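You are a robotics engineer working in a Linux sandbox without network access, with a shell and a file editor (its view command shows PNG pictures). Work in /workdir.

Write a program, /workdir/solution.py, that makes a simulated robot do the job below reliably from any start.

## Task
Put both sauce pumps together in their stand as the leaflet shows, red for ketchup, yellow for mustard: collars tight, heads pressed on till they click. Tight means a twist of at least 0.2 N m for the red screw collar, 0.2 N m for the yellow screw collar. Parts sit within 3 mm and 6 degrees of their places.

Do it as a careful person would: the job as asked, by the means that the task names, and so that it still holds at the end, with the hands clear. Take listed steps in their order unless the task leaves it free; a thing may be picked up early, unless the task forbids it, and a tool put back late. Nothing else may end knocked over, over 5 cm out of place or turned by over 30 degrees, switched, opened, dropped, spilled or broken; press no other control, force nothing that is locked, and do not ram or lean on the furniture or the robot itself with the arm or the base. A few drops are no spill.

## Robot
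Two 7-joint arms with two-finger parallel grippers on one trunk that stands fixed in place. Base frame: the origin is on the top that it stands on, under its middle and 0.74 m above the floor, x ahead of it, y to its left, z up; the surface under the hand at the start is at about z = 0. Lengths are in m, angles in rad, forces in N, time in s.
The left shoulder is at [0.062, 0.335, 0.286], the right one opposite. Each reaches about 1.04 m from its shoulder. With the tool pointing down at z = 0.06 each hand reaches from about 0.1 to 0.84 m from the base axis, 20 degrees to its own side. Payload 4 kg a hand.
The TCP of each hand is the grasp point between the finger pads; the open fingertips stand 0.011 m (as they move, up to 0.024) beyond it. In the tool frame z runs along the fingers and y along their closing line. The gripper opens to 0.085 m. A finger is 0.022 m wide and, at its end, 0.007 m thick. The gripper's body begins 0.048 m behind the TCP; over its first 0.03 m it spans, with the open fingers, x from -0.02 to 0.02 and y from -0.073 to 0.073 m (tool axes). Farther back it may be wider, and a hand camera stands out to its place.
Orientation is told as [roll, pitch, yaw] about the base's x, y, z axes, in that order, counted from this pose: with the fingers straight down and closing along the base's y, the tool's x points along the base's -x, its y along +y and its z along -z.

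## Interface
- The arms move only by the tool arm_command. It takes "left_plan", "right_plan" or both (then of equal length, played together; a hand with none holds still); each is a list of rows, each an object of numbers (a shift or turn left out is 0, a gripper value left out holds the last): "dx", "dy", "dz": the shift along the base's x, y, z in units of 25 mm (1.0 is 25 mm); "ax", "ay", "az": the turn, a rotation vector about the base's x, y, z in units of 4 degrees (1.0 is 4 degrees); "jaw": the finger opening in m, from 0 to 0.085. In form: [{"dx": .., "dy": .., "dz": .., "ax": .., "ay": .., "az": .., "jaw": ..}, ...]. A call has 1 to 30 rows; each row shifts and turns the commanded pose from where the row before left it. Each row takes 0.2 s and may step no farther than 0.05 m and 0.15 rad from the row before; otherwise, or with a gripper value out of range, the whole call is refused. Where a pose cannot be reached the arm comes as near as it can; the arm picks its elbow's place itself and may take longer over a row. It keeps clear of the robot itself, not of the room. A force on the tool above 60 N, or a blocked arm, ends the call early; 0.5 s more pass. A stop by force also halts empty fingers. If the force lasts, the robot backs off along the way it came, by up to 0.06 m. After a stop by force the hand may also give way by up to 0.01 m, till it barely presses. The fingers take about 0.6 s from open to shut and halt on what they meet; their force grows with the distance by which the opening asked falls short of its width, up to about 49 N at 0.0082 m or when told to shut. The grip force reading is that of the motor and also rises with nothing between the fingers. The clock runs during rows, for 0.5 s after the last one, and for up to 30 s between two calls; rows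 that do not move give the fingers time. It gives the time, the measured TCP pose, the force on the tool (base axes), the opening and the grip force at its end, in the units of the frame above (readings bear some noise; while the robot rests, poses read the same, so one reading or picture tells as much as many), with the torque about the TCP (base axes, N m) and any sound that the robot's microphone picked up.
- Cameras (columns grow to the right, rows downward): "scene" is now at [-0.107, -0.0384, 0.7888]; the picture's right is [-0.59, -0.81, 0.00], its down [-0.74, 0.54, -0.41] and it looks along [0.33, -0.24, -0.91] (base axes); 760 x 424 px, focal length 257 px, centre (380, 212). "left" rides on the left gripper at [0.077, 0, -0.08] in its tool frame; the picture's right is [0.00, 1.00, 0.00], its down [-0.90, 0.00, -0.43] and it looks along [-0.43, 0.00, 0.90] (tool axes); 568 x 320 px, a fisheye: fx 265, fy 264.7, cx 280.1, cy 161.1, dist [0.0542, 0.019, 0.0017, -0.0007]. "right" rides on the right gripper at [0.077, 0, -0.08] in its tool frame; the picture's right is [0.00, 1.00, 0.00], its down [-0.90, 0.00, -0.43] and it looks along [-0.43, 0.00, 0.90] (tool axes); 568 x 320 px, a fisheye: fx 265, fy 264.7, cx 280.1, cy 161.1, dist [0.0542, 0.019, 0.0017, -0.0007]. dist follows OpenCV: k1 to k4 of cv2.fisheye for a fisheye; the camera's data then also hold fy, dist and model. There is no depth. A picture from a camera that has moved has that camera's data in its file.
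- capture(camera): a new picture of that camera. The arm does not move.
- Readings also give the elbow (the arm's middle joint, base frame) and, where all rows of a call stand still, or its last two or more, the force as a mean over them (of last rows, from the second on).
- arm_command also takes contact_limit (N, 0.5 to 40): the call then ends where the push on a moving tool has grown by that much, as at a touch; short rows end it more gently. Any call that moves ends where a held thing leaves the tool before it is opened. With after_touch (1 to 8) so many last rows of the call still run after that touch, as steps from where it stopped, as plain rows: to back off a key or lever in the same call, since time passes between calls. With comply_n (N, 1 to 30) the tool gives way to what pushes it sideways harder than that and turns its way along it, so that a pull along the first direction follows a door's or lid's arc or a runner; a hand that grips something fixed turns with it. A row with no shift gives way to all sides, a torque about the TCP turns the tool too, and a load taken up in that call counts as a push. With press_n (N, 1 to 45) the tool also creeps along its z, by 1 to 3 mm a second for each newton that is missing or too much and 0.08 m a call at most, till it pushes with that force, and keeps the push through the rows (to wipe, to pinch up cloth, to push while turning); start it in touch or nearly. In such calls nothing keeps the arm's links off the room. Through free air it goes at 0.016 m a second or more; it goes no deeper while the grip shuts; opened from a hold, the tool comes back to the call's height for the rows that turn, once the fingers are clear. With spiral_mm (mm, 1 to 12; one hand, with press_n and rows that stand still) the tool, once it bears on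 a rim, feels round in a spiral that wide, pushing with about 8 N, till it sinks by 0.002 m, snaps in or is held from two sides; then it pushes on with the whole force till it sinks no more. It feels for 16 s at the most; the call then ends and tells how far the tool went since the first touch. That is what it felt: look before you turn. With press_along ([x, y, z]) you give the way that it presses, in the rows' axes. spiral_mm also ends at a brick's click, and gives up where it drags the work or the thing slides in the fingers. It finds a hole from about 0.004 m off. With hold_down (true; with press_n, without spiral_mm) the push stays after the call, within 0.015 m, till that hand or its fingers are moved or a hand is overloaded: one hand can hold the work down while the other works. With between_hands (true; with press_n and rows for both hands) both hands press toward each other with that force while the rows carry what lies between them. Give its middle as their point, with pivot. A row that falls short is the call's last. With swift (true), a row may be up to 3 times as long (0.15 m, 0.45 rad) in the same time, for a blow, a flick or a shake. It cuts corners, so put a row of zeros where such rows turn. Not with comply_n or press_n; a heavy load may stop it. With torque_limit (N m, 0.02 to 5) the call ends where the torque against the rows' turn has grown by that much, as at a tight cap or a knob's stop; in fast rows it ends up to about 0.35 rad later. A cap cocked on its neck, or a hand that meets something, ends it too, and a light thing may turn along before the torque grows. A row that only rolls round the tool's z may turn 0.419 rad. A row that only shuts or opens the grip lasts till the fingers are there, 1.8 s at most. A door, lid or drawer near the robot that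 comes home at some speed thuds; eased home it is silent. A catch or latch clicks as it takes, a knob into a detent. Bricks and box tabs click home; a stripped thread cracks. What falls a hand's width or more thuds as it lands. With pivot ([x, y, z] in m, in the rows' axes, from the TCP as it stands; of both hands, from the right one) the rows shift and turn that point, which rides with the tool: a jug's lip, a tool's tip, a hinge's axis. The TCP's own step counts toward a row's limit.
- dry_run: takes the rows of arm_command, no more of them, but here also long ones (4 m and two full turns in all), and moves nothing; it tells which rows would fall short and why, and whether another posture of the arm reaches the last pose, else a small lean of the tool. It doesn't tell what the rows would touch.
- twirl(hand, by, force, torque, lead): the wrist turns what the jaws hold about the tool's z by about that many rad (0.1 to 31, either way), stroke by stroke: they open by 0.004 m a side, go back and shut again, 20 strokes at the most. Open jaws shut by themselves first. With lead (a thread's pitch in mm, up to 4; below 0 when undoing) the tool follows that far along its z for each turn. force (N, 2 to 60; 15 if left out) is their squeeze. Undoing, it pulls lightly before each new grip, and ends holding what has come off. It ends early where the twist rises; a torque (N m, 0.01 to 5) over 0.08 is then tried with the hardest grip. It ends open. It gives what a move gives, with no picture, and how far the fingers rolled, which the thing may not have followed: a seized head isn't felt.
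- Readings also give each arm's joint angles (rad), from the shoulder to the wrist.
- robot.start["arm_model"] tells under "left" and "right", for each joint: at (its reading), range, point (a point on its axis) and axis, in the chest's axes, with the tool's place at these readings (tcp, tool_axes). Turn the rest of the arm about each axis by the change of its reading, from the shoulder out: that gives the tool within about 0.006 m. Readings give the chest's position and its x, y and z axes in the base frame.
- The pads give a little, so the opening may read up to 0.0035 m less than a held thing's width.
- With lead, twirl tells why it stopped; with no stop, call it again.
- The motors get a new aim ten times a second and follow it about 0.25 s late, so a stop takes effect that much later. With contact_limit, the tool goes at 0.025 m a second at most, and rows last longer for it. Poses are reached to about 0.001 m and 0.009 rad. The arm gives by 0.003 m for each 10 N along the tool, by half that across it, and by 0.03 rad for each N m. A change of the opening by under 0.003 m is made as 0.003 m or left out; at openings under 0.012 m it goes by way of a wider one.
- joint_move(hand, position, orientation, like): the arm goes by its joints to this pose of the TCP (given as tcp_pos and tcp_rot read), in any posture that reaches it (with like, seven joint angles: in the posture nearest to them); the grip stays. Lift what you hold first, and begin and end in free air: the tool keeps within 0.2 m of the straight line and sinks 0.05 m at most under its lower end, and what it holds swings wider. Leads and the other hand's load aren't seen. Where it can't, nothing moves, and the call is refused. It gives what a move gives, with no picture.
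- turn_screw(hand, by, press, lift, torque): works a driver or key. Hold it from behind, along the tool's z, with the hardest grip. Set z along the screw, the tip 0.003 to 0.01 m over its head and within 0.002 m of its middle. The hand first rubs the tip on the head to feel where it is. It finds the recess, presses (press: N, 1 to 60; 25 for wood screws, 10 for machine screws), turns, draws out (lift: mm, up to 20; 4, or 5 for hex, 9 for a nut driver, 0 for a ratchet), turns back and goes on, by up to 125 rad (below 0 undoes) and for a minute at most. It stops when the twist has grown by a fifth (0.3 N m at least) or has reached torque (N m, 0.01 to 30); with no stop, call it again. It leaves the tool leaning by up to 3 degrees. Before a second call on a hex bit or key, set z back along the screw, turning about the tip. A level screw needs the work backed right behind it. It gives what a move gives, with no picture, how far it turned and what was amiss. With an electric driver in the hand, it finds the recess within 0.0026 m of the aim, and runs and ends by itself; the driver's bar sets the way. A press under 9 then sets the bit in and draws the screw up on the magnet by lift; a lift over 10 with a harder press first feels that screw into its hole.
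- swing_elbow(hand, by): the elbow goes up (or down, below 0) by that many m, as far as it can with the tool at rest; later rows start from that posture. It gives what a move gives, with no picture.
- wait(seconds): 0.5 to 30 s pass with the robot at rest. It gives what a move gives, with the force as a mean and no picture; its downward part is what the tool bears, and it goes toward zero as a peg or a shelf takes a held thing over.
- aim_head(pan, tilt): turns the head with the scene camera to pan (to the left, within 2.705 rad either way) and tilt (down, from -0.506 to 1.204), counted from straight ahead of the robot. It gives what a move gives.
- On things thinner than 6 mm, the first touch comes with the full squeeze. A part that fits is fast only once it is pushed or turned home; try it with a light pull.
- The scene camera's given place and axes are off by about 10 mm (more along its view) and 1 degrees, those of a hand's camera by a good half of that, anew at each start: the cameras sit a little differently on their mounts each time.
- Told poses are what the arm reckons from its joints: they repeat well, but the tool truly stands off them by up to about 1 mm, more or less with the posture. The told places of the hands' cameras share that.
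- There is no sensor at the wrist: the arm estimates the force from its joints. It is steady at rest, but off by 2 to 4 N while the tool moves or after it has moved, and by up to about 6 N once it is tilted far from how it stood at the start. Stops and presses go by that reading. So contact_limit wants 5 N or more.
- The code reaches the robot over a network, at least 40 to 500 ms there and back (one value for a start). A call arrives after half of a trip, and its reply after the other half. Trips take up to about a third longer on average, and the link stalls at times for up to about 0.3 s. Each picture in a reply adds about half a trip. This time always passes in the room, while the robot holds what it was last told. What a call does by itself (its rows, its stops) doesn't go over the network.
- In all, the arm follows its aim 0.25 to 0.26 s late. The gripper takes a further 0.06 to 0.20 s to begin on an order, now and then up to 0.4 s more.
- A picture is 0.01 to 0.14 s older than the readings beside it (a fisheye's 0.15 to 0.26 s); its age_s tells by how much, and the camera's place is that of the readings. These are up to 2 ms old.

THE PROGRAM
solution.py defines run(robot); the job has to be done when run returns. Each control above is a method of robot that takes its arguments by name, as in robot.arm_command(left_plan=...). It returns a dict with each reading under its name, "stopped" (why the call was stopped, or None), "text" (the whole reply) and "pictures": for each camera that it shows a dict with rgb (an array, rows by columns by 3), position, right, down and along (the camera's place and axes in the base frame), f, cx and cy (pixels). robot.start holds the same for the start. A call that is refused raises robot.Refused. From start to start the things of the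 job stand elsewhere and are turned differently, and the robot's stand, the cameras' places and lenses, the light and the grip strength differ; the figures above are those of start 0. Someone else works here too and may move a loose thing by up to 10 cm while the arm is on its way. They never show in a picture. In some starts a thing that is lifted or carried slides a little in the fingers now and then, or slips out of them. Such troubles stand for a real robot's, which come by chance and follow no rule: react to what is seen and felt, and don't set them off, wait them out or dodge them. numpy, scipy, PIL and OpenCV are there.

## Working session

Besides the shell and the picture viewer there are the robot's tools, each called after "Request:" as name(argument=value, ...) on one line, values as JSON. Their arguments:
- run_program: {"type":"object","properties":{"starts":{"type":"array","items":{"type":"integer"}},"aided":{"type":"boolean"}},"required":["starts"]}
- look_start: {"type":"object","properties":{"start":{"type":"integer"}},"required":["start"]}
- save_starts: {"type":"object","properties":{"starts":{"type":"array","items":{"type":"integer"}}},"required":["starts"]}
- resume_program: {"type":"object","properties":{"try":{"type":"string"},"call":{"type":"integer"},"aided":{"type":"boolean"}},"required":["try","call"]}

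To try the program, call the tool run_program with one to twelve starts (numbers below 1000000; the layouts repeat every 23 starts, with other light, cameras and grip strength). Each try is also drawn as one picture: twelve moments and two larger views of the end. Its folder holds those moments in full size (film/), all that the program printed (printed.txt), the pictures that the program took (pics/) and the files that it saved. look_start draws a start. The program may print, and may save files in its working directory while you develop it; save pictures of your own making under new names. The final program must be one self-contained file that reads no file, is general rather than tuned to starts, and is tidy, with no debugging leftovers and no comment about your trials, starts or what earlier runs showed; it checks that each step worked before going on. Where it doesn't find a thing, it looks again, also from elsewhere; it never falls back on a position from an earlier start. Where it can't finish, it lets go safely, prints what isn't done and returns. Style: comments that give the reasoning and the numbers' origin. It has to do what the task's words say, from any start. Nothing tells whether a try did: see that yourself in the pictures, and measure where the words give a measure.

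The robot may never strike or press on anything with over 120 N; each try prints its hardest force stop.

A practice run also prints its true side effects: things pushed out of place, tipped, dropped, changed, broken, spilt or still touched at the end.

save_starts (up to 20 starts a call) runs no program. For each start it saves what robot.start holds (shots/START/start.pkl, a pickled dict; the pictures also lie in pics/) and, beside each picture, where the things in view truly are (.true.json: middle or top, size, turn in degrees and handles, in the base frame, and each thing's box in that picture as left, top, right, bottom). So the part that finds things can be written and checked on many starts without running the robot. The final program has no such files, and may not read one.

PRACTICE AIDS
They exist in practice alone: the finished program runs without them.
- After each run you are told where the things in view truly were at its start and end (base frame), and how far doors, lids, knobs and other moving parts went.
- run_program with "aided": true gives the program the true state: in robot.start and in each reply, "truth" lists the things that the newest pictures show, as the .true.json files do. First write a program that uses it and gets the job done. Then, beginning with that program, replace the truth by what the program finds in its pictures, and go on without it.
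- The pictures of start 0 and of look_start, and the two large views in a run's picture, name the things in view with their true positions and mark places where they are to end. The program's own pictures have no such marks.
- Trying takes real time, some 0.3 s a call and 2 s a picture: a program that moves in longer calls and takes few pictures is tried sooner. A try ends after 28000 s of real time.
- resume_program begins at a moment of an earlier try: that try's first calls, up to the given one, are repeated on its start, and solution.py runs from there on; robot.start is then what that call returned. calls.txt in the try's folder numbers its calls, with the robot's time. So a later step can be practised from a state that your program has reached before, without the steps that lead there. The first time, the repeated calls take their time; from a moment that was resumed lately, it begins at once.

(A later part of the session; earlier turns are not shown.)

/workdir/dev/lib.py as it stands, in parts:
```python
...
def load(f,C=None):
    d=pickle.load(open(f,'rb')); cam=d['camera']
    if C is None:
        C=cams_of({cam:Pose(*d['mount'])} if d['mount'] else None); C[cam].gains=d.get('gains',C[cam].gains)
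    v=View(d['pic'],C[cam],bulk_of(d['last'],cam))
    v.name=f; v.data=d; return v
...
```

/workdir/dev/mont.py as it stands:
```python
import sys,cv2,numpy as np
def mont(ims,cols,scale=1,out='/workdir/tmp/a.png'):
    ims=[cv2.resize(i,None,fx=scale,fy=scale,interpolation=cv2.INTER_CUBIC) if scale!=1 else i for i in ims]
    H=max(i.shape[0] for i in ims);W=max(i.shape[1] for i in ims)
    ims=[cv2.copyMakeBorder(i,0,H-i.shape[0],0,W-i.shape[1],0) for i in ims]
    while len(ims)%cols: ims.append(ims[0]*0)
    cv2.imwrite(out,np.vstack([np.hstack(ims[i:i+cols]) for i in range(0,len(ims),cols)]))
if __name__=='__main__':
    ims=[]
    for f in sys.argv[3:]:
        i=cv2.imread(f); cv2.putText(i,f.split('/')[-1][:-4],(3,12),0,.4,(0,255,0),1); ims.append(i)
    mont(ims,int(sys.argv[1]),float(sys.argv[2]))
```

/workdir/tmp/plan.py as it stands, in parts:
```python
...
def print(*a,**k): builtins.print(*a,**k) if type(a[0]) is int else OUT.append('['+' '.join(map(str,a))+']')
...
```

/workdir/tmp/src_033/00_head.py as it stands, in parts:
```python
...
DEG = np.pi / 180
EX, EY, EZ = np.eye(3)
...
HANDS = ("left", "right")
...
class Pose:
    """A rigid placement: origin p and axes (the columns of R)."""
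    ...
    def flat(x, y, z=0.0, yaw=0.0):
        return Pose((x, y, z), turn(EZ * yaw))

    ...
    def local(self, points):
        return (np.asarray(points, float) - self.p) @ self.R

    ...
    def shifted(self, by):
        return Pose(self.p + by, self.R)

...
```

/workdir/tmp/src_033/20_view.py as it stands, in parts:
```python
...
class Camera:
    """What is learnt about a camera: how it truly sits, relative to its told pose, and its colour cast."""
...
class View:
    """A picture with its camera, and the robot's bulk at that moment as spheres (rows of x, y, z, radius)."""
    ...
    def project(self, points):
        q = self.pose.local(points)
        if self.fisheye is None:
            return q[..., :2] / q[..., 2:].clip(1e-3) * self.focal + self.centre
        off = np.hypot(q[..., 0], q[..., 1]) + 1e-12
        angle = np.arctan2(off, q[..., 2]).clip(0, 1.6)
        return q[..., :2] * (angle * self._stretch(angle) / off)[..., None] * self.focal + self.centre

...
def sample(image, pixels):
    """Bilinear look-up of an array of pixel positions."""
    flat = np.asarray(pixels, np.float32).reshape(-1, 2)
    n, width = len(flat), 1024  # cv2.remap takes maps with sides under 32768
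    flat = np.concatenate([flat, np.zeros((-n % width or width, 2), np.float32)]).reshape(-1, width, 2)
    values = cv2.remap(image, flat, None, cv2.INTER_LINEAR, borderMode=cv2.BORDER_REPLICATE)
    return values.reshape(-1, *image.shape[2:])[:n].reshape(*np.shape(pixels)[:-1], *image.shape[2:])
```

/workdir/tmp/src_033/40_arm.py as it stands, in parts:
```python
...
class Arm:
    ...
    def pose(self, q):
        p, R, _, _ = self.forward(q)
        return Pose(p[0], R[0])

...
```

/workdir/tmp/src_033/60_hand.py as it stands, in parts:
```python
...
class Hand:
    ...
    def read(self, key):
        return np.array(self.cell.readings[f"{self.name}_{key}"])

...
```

View /workdir/tmp/m250.png

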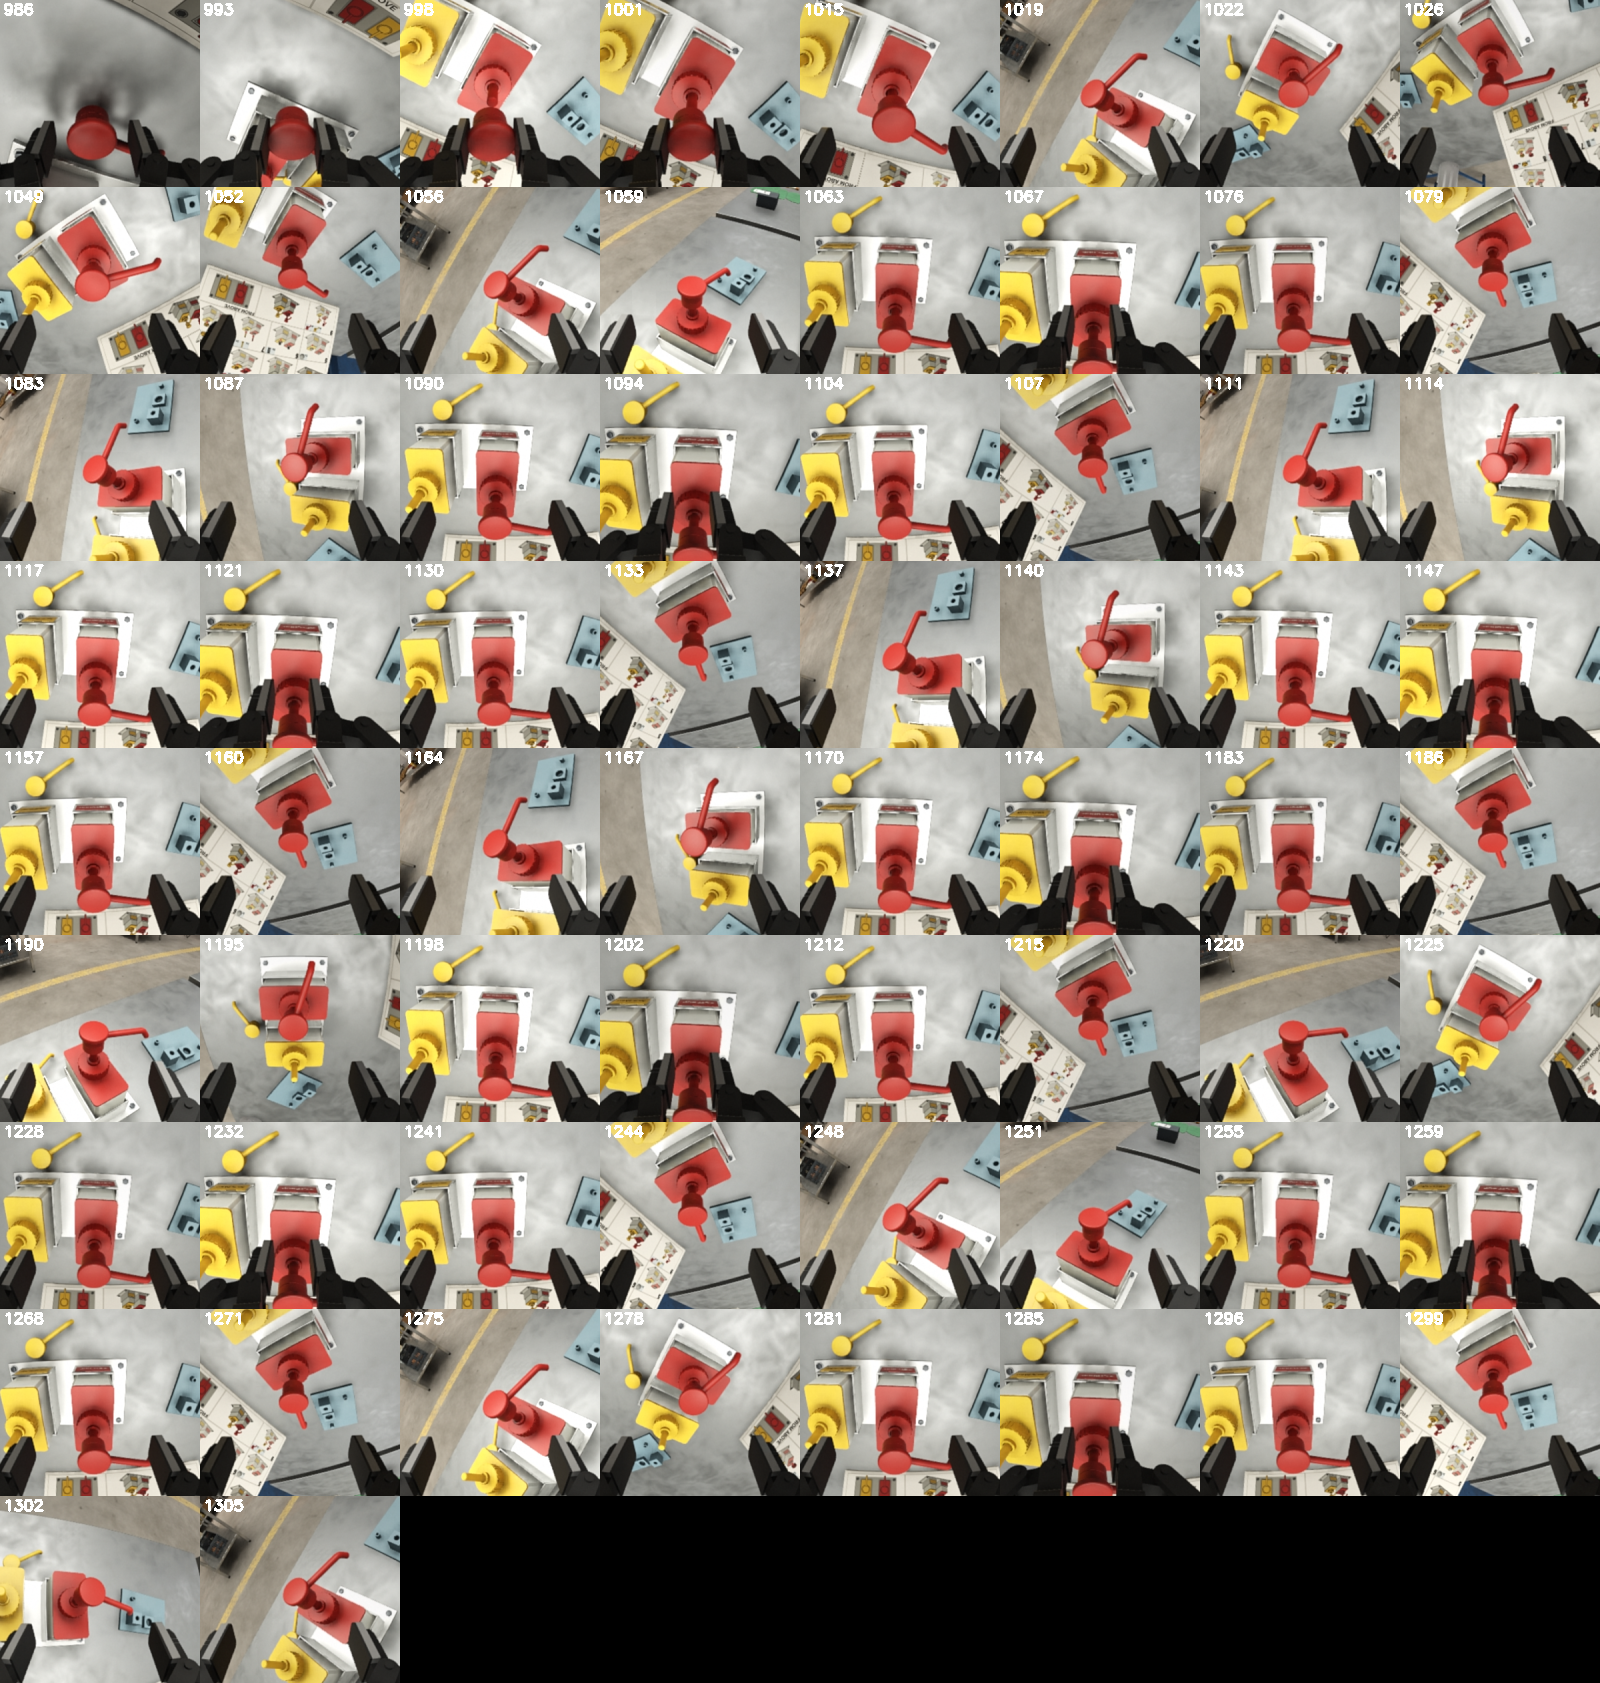

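```bash
cd /workdir && cat dev/lib.py; sed -n 19,156p src/50_fit.py; sed -n 228,303p src/55_find.py
```

```text
import sys,pickle,glob,time,json,os; sys.path.insert(0,'/workdir/dev')
from mont import mont
for _f in sorted(glob.glob('/workdir/src/*.py')): exec(compile(open(_f).read(),_f,'exec'))
np.set_printoptions(precision=3,suppress=True,linewidth=170)
def six(x): return Pose(np.array(x[:3])*MM,turn(np.array(x[3:6])*DEG))
def start_of(n): return pickle.load(open(f'/workdir/shots/{n%23}/start.pkl','rb'))
def tool_of(last,h): return Pose(last[h+'_tcp_pos'],Rotation.from_euler('xyz',last[h+'_tcp_rot']).as_matrix()@TOOL_DOWN)
_arms={}
def bulk_of(last,cam):
    out=[]
    for h in HANDS:
        if h not in _arms: _arms[h]=Arm(start_of(0),h)
        P=tool_of(last,h); A=_arms[h]
        out+=[carried(gripper(min(max(last[h+'_finger_gap'],0),.085)),P.p[None],P.R[None])[0],A.link_balls(np.array(last[h+'_joint angles']))[0,:None if h!=cam else -4],[[*A.shoulder[:2],z,.048] for z in np.arange(.04,.3,.03)]]
    return np.vstack(out)
def cams_of(mounts=None):
    C={n:Camera(n) for n in ('left','right','scene')}
    for n,m in (mounts or {}).items(): C[n].mount=m
    return C
def load(f,C=None):
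    d=pickle.load(open(f,'rb')); cam=d['camera']
    if C is None:
        C=cams_of({cam:Pose(*d['mount'])} if d['mount'] else None); C[cam].gains=d.get('gains',C[cam].gains)
    v=View(d['pic'],C[cam],bulk_of(d['last'],cam))
    v.name=f; v.data=d; return v
def views_of(run,mounts=None,cams=HANDS,bal=True,n=None):
    C=cams_of(mounts)
    vs=[v for v in (load(f,C) for f in sorted(glob.glob(f'/workdir/runs/{run}/v???.pkl'))[:n]) if v.camera.name in cams]
    if bal:
        for c in cams: balance(C[c],vs[:16])
        for v in vs: v.develop()
    return vs
def shown(v): return (v.rgb[:,:,::-1]*(.6+.4*v.free[...,None])).astype(np.uint8)
M3={'right':six([-0.95,-0.38,-7.33,.93,.08,.73]),'left':six([6.07,.88,-1.09,-.19,-.01,-.14])}
C3=cams_of(M3)
def load_old(f,cam='right'):
    d=pickle.load(open(f,'rb')); v=View(d['pic'],C3[cam],bulk_of(d['last'],cam)); v.name=f; v.data=d; return v
def crop(v,things,others=(),z=4,pad=10,reach=2,draw=True):
    things=[t for t in things if v.faces(t)]
    if not things: return np.zeros((10,10,3),np.uint8)
    uv=np.vstack([v.project(t.pose(t.kind.skin)) for t in things])
    lo,hi=np.maximum(uv.min(0)-pad,0).astype(int),np.minimum(uv.max(0)+pad,v.size).astype(int)
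    if (hi-lo).min()<3: return np.zeros((10,10,3),np.uint8)
    if z>20: z=z/(hi-lo).max()
    im=cv2.resize(shown(v)[lo[1]:hi[1],lo[0]:hi[0]],None,fx=z,fy=z,interpolation=cv2.INTER_CUBIC)
    for t in things if draw else ():
        P,px,ac,lit,inner=visible_edges(t,v,[o for o in [*things,*others] if o is not t])
        if not len(P): continue
        o,c=find_edges(v,t.colour,px,ac,lit,inner,reach)
        for a,b,w in zip(px,px+o[:,None]*ac,c):
            A=tuple(((a-lo+.5)*z-.5).round().astype(int).tolist()); B=tuple(((b-lo+.5)*z-.5).round().astype(int).tolist())
            if w>.3: cv2.line(im,A,B,(0,200,0),1)
            cv2.circle(im,A,1,(255,60,0) if w>.3 else (255,0,255),-1)
    return im
BOARD=BOARDS[0]
NAMES={'sauce jar':'JAR','jar lid':'LID','pump barrel':'BARREL','valve ball':'BALL','pump spring':'SPRING','plunger':'PLUNGER','screw collar':'COLLAR','pump head':'HEAD','drying board':'BOARD','leaflet':'LEAFLET'}
def from_truth(t):
    n=t['name']; col=n.split()[0] if n.split()[0] in SAUCES else None
    k=globals().get(NAMES.get(n[len(col)+1:] if col else n,'_none'))
    if k is None: return None
    col=col or {'SPRING':'wire','BOARD':'blue'}.get(k.name.upper())
    R=turn(EZ*t['yaw']*DEG)
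    c=np.array([0,-.0305 if k is HEAD else 0,t['size'][2]/2])
    th=Thing(k,Pose(np.array(t['centre'])-R@c,R),col); th.true_tilt=t['tilt']; th.true_centre=np.array(t['centre']); return th
def truth_things(tr): return [x for x in map(from_truth,tr) if x]
RUNS={int(r.split('start')[1])%23:r.split('/')[-1] for r in sorted(glob.glob('/workdir/runs/01[345]_start*'))}
def all_truth(vs):
    T=[]
    for v in vs:
        for t in truth_things(v.data['truth'] or []):
            if not any(o.kind is t.kind and np.linalg.norm(o.pose.p-t.pose.p)<.01 for o in T): T.append(t)
    for t in T:
        if t.kind is BOARD:
            b=[t.pose.local(o.middle) for o in T if o.kind is BALL and np.linalg.norm(o.middle-t.middle)<.07]
            if b and b[0][0]<0 or not b and support(Thing(BOARDS[1],t.pose,'blue'),vs)[0]>support(t,vs)[0]: t.kind=BOARDS[1]
    return T
def to_six(P): return np.r_[P.p/MM,turn_vector(P.R)/DEG]
def mount_of(vs,cam):
    v=[v for v in vs if v.camera.name==cam][0]; return v.told.inverse()@v.pose
def cal_views(L):
    m=pickle.load(open('/workdir/tmp/mounts.pkl','rb'))[L]; return views_of(RUNS[L],{c:six(x) for c,x in m.items()})
def cams(vs): return list({v.camera.name:v.camera for v in vs}.values())
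def truth_all(L,vs):
    ST=pickle.load(open('/workdir/tmp/stands.pkl','rb')); T=all_truth(vs)+[Thing(STAND,Pose(*ST[L]).shifted(-ST[L][0][2]*EZ))]; T[-1].true_tilt=0; return T
def best_views(vs,t,n,b=8): return sorted([v for v in vs if v.faces(t) and v.shows(v.project(t.middle[None]),b)[0]],key=lambda v:np.linalg.norm(v.pose.p-t.middle))[:n]
KINDS={k.name:k for k in (*STEPS,STAND,LEAFLET,BOARDS[0])}
def things_of(v): return [Thing(KINDS[n],Pose(p,R),c) for n,c,p,R in v.data['things']]
def held_of(v):
    for h,(n,c,p,R) in v.data['holds'].items(): return Thing(KINDS[n],tool_of(v.data['last'],h)@Pose(p,R),c)
def logged(run,pat):
    import re
    return [(f[:-7]+f'v{int(l.split()[2][1:]):03d}.pkl',l) for f in sorted(glob.glob(f'/workdir/runs/{run}/log.txt')) for l in open(f) if re.search(pat,l)]
def nearest_truth(v,t):
    T=[x for x in truth_things(v.data['truth'] or []) if x.kind is t.kind]
    return min(T,key=lambda x:np.linalg.norm(x.true_centre-t.middle)) if T else None
def tile(ims,cols,out='/workdir/tmp/a.png'):
    h,w=max(i.shape[0] for i in ims),max(i.shape[1] for i in ims); im=np.zeros((h*-(-len(ims)//cols),w*cols,3),np.uint8)
    for k,i in enumerate(ims): im[k//cols*h:k//cols*h+i.shape[0],k%cols*w:k%cols*w+i.shape[1]]=i
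    cv2.imwrite(out,im)
def around(v,p,r,z,things=(),raw=False):
    c=v.project(p); M=np.array([[z,0,z*(r-c[0])],[0,z,z*(r-c[1])]]); im=cv2.warpAffine(v.rgb[:,:,::-1] if raw else shown(v),M,(int(2*r*z),)*2,flags=cv2.INTER_CUBIC)
    for t in things:
        for a in visible_edges(t,v,())[1]: cv2.circle(im,tuple((a*z+M[:,2]).round().astype(int).tolist()),1,(0,0,255),-1)
    return im

def visible_edges(thing, view, others):
    """A thing's edge points that the view shows: points, pixels, outward picture normals, and two flags.

    `lit`: an end face lies inside the edge. `inner`: 2 where the thing itself lies outside it, too; 1 where another
    of its colour may.
    """
    eye, size = view.pose.p, view.pixel_size(thing.middle)
    step = MM * round(min(max(2.5 * size, thing.kind.radius / 25), 0.012) / MM + 0.5)
    found = [solid.edges(thing.pose.local(eye), step) for solid in thing.kind.solids]
    points, tangents, normals, lit = map(np.concatenate, zip(*found))
    points, tangents, normals = thing.pose(points), tangents @ thing.pose.R.T, normals @ thing.pose.R.T
    pixels = view.project(points)
    keep = np.unique((pixels / 2).round() @ [1, 1e4], return_index=True)[1]  # an edge seen end-on counts for little
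    keep = keep[view.shows(pixels[keep])]
    if len(keep):
        sight = unit(thing.middle - eye)
        for other in [thing, *others]:
            offset = other.middle - eye
            if np.linalg.norm(np.cross(offset, sight)) < other.kind.radius + 1.5 * thing.kind.radius:
                keep = keep[other.crossed(points[keep], eye) < 0.0004]
    points, pixels = points[keep], pixels[keep]
    across = unit(view.project(points + 1e-4 * tangents[keep]) - pixels)[:, ::-1] * [-1, 1]
    across *= np.sign(((view.project(points + 1e-3 * normals[keep]) - pixels) * across).sum(1) + 1e-9)[:, None]
    beyond = eye + 2 * view.rays(pixels + 1.5 * across)
    inner = 2 * (thing.crossed(beyond, eye) > 0)
    for other in others:
        if other.colour == thing.colour in SAUCES and np.linalg.norm(other.middle - thing.middle) < 0.12:
            inner = np.maximum(inner, other.crossed(beyond, eye) > 0)
    # An inner edge that runs close beside a coloured outline is lost in it.
    well_inside = thing.crossed(eye + 2 * view.rays(pixels + 3.5 * across), eye) > 0
    clear = (inner < 2) | (thing.colour not in CHROMA) | well_inside
    return points[clear], pixels[clear], across[clear], lit[keep][clear], inner[clear]


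def find_edges(view, colour, pixels, across, lit, inner, reach):
    """Search up to `reach` pixels along each normal. Returns the offset of the edge and its clarity, 0 to 1."""
    offsets = np.arange(-reach - 2.5, reach + 2.6, 0.5)
    along = across[:, ::-1] * [-1, 1]
    line = pixels[:, None] + offsets[:, None] * across[:, None]
    image = view.glitter if colour == "wire" else view.smooth
    left, right = sample(image, line + along[:, None]), sample(image, line - along[:, None])
    profile = (left + right) / 2
    fall = profile[:, 2:-4] - profile[:, 4:-2]  # inside less outside, a pixel apart
    strength = np.linalg.norm(fall, axis=2) / np.sqrt(3)
    allowed = has_colour(profile[:, :-6], colour)
    if colour in CHROMA:
        # A coloured outline is where the colour ends; shadows beside it have none.
        strength = np.where(inner[:, None], strength, (fall @ CHROMA[colour]).clip(0) + 0.25 * strength)
        allowed &= has_colour(profile[:, 6:], colour) | (inner < 2)[:, None]
    else:
        # The light comes from above, so the top of a thin wall is brighter than what lies beside it.
        allowed &= (fall.sum(2) > 0) | ~(lit | (colour == "wire"))[:, None]
    before, middle, after = strength[:, :-2], strength[:, 1:-1], strength[:, 2:]
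    offsets = offsets[4:-4]
    merit = np.sqrt(middle) * np.exp(-(1.3 * offsets / reach) ** 2)
    merit *= (middle > before) & (middle >= after) & allowed[:, 1:-1]
    best = np.arange(len(pixels)), merit.argmax(1)
    before, middle, after = before[best], middle[best], after[best]
    sideways = np.linalg.norm((left - right)[:, 4:-4][best], axis=1) / np.sqrt(12)
    clarity = ((middle - 2.5) / 5).clip(0, 1) * (1.5 - 2 * sideways / (middle + 1e-6)).clip(0, 1) * (merit[best] > 0)
    return offsets[best[1]] + (0.25 * (before - after) / (before - 2 * middle + after - 1e-6)).clip(-0.3, 0.3), clarity


def match(thing, view, others, reach):
    """Edge points, how their picture offsets change as they shift, the offsets found, and their clarity."""
    found = [(np.zeros((0, 3)), np.zeros((0, 3)), np.zeros(0), np.zeros(0))]
    for piece in filter(view.faces, [thing, *thing.marks]):
        points, pixels, across, lit, inner = visible_edges(piece, view, others if piece is thing else [thing, *others])
        if len(points):
            moves = view.project(points[:, None] + 1e-5 * np.eye(3)) - pixels[:, None]
            found.append((points, (moves * across[:, None]).sum(2) / 1e-5,
                          *find_edges(view, piece.colour, pixels, across, lit, inner, reach)))
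    return map(np.concatenate, zip(*found))


def support(thing, views, others=(), leeway=0.0007):
    """The share of a thing's visible edges that the pictures bear out, and the number of those edge points.

    An edge may lie off by a pixel or so and the `leeway`; the shapes are good to about 0.7 mm.
    """
    found = total = 0.0
    for view in views:
        slack = 0.8 + leeway / view.pixel_size(thing.middle)
        _, _, offsets, clarity = match(thing, view, others, max(2, round(slack)))
        found, total = found + (clarity * np.exp(-(offsets / slack) ** 4)).sum(), total + len(offsets)
    return found / (total + 1), total


def spread(xy=0.0, z=0.0, tilt=0.0, yaw=0.0):
    """How far a pose may be off, in mm and degrees, as shifts and turns."""
    return np.array([xy * MM, xy * MM, z * MM, tilt * DEG, tilt * DEG, yaw * DEG]) + 1e-7


VIEW_SPREAD = spread(0.3, 0.3, 0.06, 0.06)  # a told pose is off by up to 1 mm, by posture


def fit(groups, views, others=(), reaches=(4, 2.5, 1.5, 1.5), mounts=None):
    """Gauss-Newton on edge offsets. Moves each group of things, given as (things, spread[, frame]), as one body.

    With `mounts` (camera: spread) the cameras' mounts are fitted as well.
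    """
    mounts = mounts or {}
    spreads = np.concatenate([group[1] for group in groups] + [VIEW_SPREAD] * len(views) + list(mounts.values()))
    blocks = np.arange(len(spreads)).reshape(-1, 6)
    moved = np.zeros(len(spreads))
    everything = [thing for group in groups for thing in group[0]] + list(others)
    for reach in reaches:
        normal, right = np.diag(spreads ** -2.0), -moved * spreads ** -2.0
        frames = [group[2] if len(group) > 2 else Pose(group[0][0].middle) for group in groups]
        for (g, group), (v, view) in itertools.product(enumerate(groups), enumerate(views)):
            for thing in group[0]:
                rest = [other for other in everything if other is not thing]
                points, gradient, offsets, clarity = match(thing, view, rest, reach)
                if not len(points):
                    continue
                by_thing, by_camera = (np.hstack([gradient @ f.R, np.cross(points - f.p, gradient) @ f.R])
                                       for f in (frames[g], view.pose))
                columns, parts = [g, len(groups) + v], [by_thing, -by_camera]
                if view.camera in mounts:
                    columns.append(len(groups) + len(views) + list(mounts).index(view.camera))
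                    parts.append(-by_camera)
                jacobian, index = np.hstack(parts), blocks[columns].ravel()
                jitter = moved[blocks[len(groups) + v]]
                weight = clarity / (1 + ((offsets + by_camera @ jitter) / (0.3 * reach)) ** 2)
                weight /= 1 + weight.sum() / 25  # the points of one edge err alike, so many tell little more than few
                weight *= (thing.colour != "wire") * 1.5 + 0.5  # an edge is good to 0.7 px, a coil's to twice that
                normal[np.ix_(index, index)] += jacobian.T @ (weight[:, None] * jacobian)
                right[index] += jacobian.T @ (weight * (offsets + by_camera @ jitter))
        step = spreads * np.linalg.solve(normal * np.outer(spreads, spreads), right * spreads)
        moved += step
        for group, frame, block in zip(groups, frames, step[blocks]):
            for thing in group[0]:
                thing.pose = thing.pose.turned(frame.R @ block[3:], frame.p).shifted(frame.R @ block[:3])
        for camera, block in zip(mounts, step[blocks[len(groups) + len(views):]]):
            camera.mount = camera.mount @ Pose(block[:3], turn(block[3:]))
            for view in views:
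                view.pose = view.told @ view.camera.mount
    if thing.kind is JAR and best[0].pose.lies and mouth_shown(best[0], views, known) < -0.05:
        reverse = best[0].at(best[0].pose @ Pose(JAR.height * EZ, TOOL_DOWN))
        return reverse, *support(reverse, views, known)
    return best


def variants(guess, known):
    """A chart tells neither the ends of a long thing apart, nor whether a tall one leans on a bay's rim."""
    guess = settled(guess, known)
    yield guess
    if guess.kind in BOARDS:
        mirrored = Thing(BOARDS[guess.kind is BOARDS[0]], guess.pose, guess.colour)
        yield mirrored
        yield mirrored.at(guess.pose.turned(np.pi * EZ))
    if guess.kind is JAR and abs(guess.pose.R[2, 0]) > 0.8:  # its broad side is nearly square
        yield from (guess.at(guess.pose.turned(angle * DEG * EZ, guess.middle)) for angle in (90, 180, 270))
    elif guess.kind in (STAND, *BOARDS) or guess.pose.lies and guess.kind is not SPRING:
        yield guess.at(guess.pose.turned(np.pi * EZ, guess.middle))
        if guess.kind is BARREL:  # it may be its body alone that suits the chart
            yield guess.at(guess.pose.turned(np.pi * EZ, guess.pose(0.08 * EZ)))
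    elif guess.kind in (BARREL, PLUNGER) and overlap(guess, [thing for thing in known if thing.kind is STAND]) > -0.01:
        for heading in np.arange(6) * 60 * DEG:
            yield guess.at(guess.pose.turned(turn(heading * EZ) @ EX * 18 * DEG, guess.pose(guess.kind.height * EZ)))


def fallen(thing):
    """The ways in which a broad thing may lie, flat or with one side on another, and look much the same from above."""
    for flat in variants(thing, []):
        yield flat
        top = flat.middle * [1, 1, 0] + flat.skin[:, 2].max() * EZ
        for heading, angle in itertools.product(range(0, 360, 60), (9, 20)):
            tipped = flat.at(flat.pose.turned(turn(heading * DEG * EZ) @ EX * angle * DEG, top))
            yield flat.at(tipped.pose.shifted((0.001 - tipped.skin[:, 2].min()) * EZ))


def identify(chart, wanted, known, count=1, likely=()):
    """Things like the wanted one that aren't known yet, the best first, as (support, thing).

    At the `likely` poses a faint sign of it is enough.
    """
    rests = wanted.kind.rests
    if wanted.kind in (BARREL, JAR):  # on a plate; a colour shows at any height, but edges only at their own
        rests = rests + [rest.shifted(0.009 * EZ) for rest in rests]
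    guesses = [(guess, 0) for rest in rests for guess in chart.guesses(wanted, rest, count + 2)]

    def rated(thing, bonus=0.0):
        thing, share, n = measure(thing, chart.views, known)
        return share * n / (n + 10) + bonus, thing

    options = [rated(thing, bonus) for guess, bonus in guesses + [(wanted.at(pose), 0.25) for pose in likely]
               for thing in variants(guess, known) if overlap(thing, known) < 0.009]
    if wanted.kind in (JAR, LID):  # one that lies flat is borne out by over 0.6
        tried = [thing for share, thing in options if share > 0.6]
        for share, thing in sorted(options, key=lambda option: -option[0]):
            elsewhere = all(np.linalg.norm(thing.middle - other.middle) > 0.03 for other in tried)
            if share > 0.2 and len(tried) < 3 and elsewhere:
                tried.append(thing)
                options += map(rated, fallen(thing))
    found = []
    for share, thing in sorted(options, key=lambda option: -option[0]):
        if has_room(thing, [*known, *(other for _, other in found)]):
            found.append((share, thing))
    return found


def shows_in_bore(kind, barrel, view):
    """Whether a picture taken straight down a barrel's bore shows a ball in it, or a spring."""
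    def rings(radii, z):
        circle = turn(np.outer(np.arange(36) * 10 * DEG, EZ)) @ EX
        return sample(view.grey, view.project(barrel.pose((np.multiply.outer(radii, circle) + z * EZ) * MM)))

    if kind is BALL:  # it is some 4 times as bright as the floor round it; the empty seat is darker than that floor
        return np.median(rings([1, 2, 3], 75)) > 1.5 * np.median(rings([7.5], 68))
    profiles = rings(np.arange(5, 11, 0.25), 108)  # the top coil is a bright ridge; a bare wall only brightens outward
    troughs = np.maximum(np.minimum.accumulate(profiles), np.minimum.accumulate(profiles[::-1])[::-1])
    return (profiles - troughs).max(0).mean() > 6
```

```bash
cd /workdir && cat > tmp/pics.py <<'E'
exec(open('dev/lib.py').read())
import json
def pic_views(run, lo=0, hi=9999, cams=None):
    cams = cams or {n: Camera(n) for n in HANDS}
    out = {}
    for f in glob.glob(f'runs/{run}/pics/*.png'):
        k, name = f.split('/')[-1][:-4].split('_')[:2]; k = int(k)
        if name in HANDS and lo <= k <= hi:
            p = json.load(open(f[:-4] + '.json')); p['rgb'] = cv2.imread(f)[..., ::-1].copy()
            out[k, name] = (p, cams[name])
    return dict(sorted(out.items()))
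E
cat > tmp/h250.py <<'E'
exec(open('tmp/pics.py').read())
P = pic_views('033_start250', 0, 990)
yaw=-154*DEG; pose=Pose.flat(0.558,0.031,0,yaw); pose=pose.shifted(pose.R@[0,.0305,0]); print(pose.p)
T=[]
for (k,n),(p,c) in P.items():
    v=View(p,c,np.array([[0,0,-5,.01]])); m=pose.p+.02*EZ
    px=v.project(m); d=np.linalg.norm(v.pose.p-m)
    if (px>40).all() and (px<v.size-40).all() and v.pose.local(m)[2]>0 and d<0.5:
        # rectify onto the plane z=0.02
        g=np.mgrid[-.13:.13:.0013,-.13:.13:.0013]; pts=np.stack([m[0]-g[0],m[1]-g[1],0*g[0]+.02],-1)
        im=sample(v.rgb,v.project(pts))[...,::-1].copy()
        cv2.putText(im,f'{k}{n[0]}',(3,14),0,.5,(255,255,0),2); T.append(im)
print(len(T)); T=T[:6]+T[6:-8:max(1,(len(T)-14)//18)][:18]+T[-8:]
while len(T)%8: T.append(T[0]*0)
cv2.imwrite('tmp/m250b.png',np.vstack([np.hstack(T[i:i+8]) for i in range(0,len(T),8)]))
E
python3 tmp/h250.py
```

```text
[0.571 0.004 0.   ]
64
```

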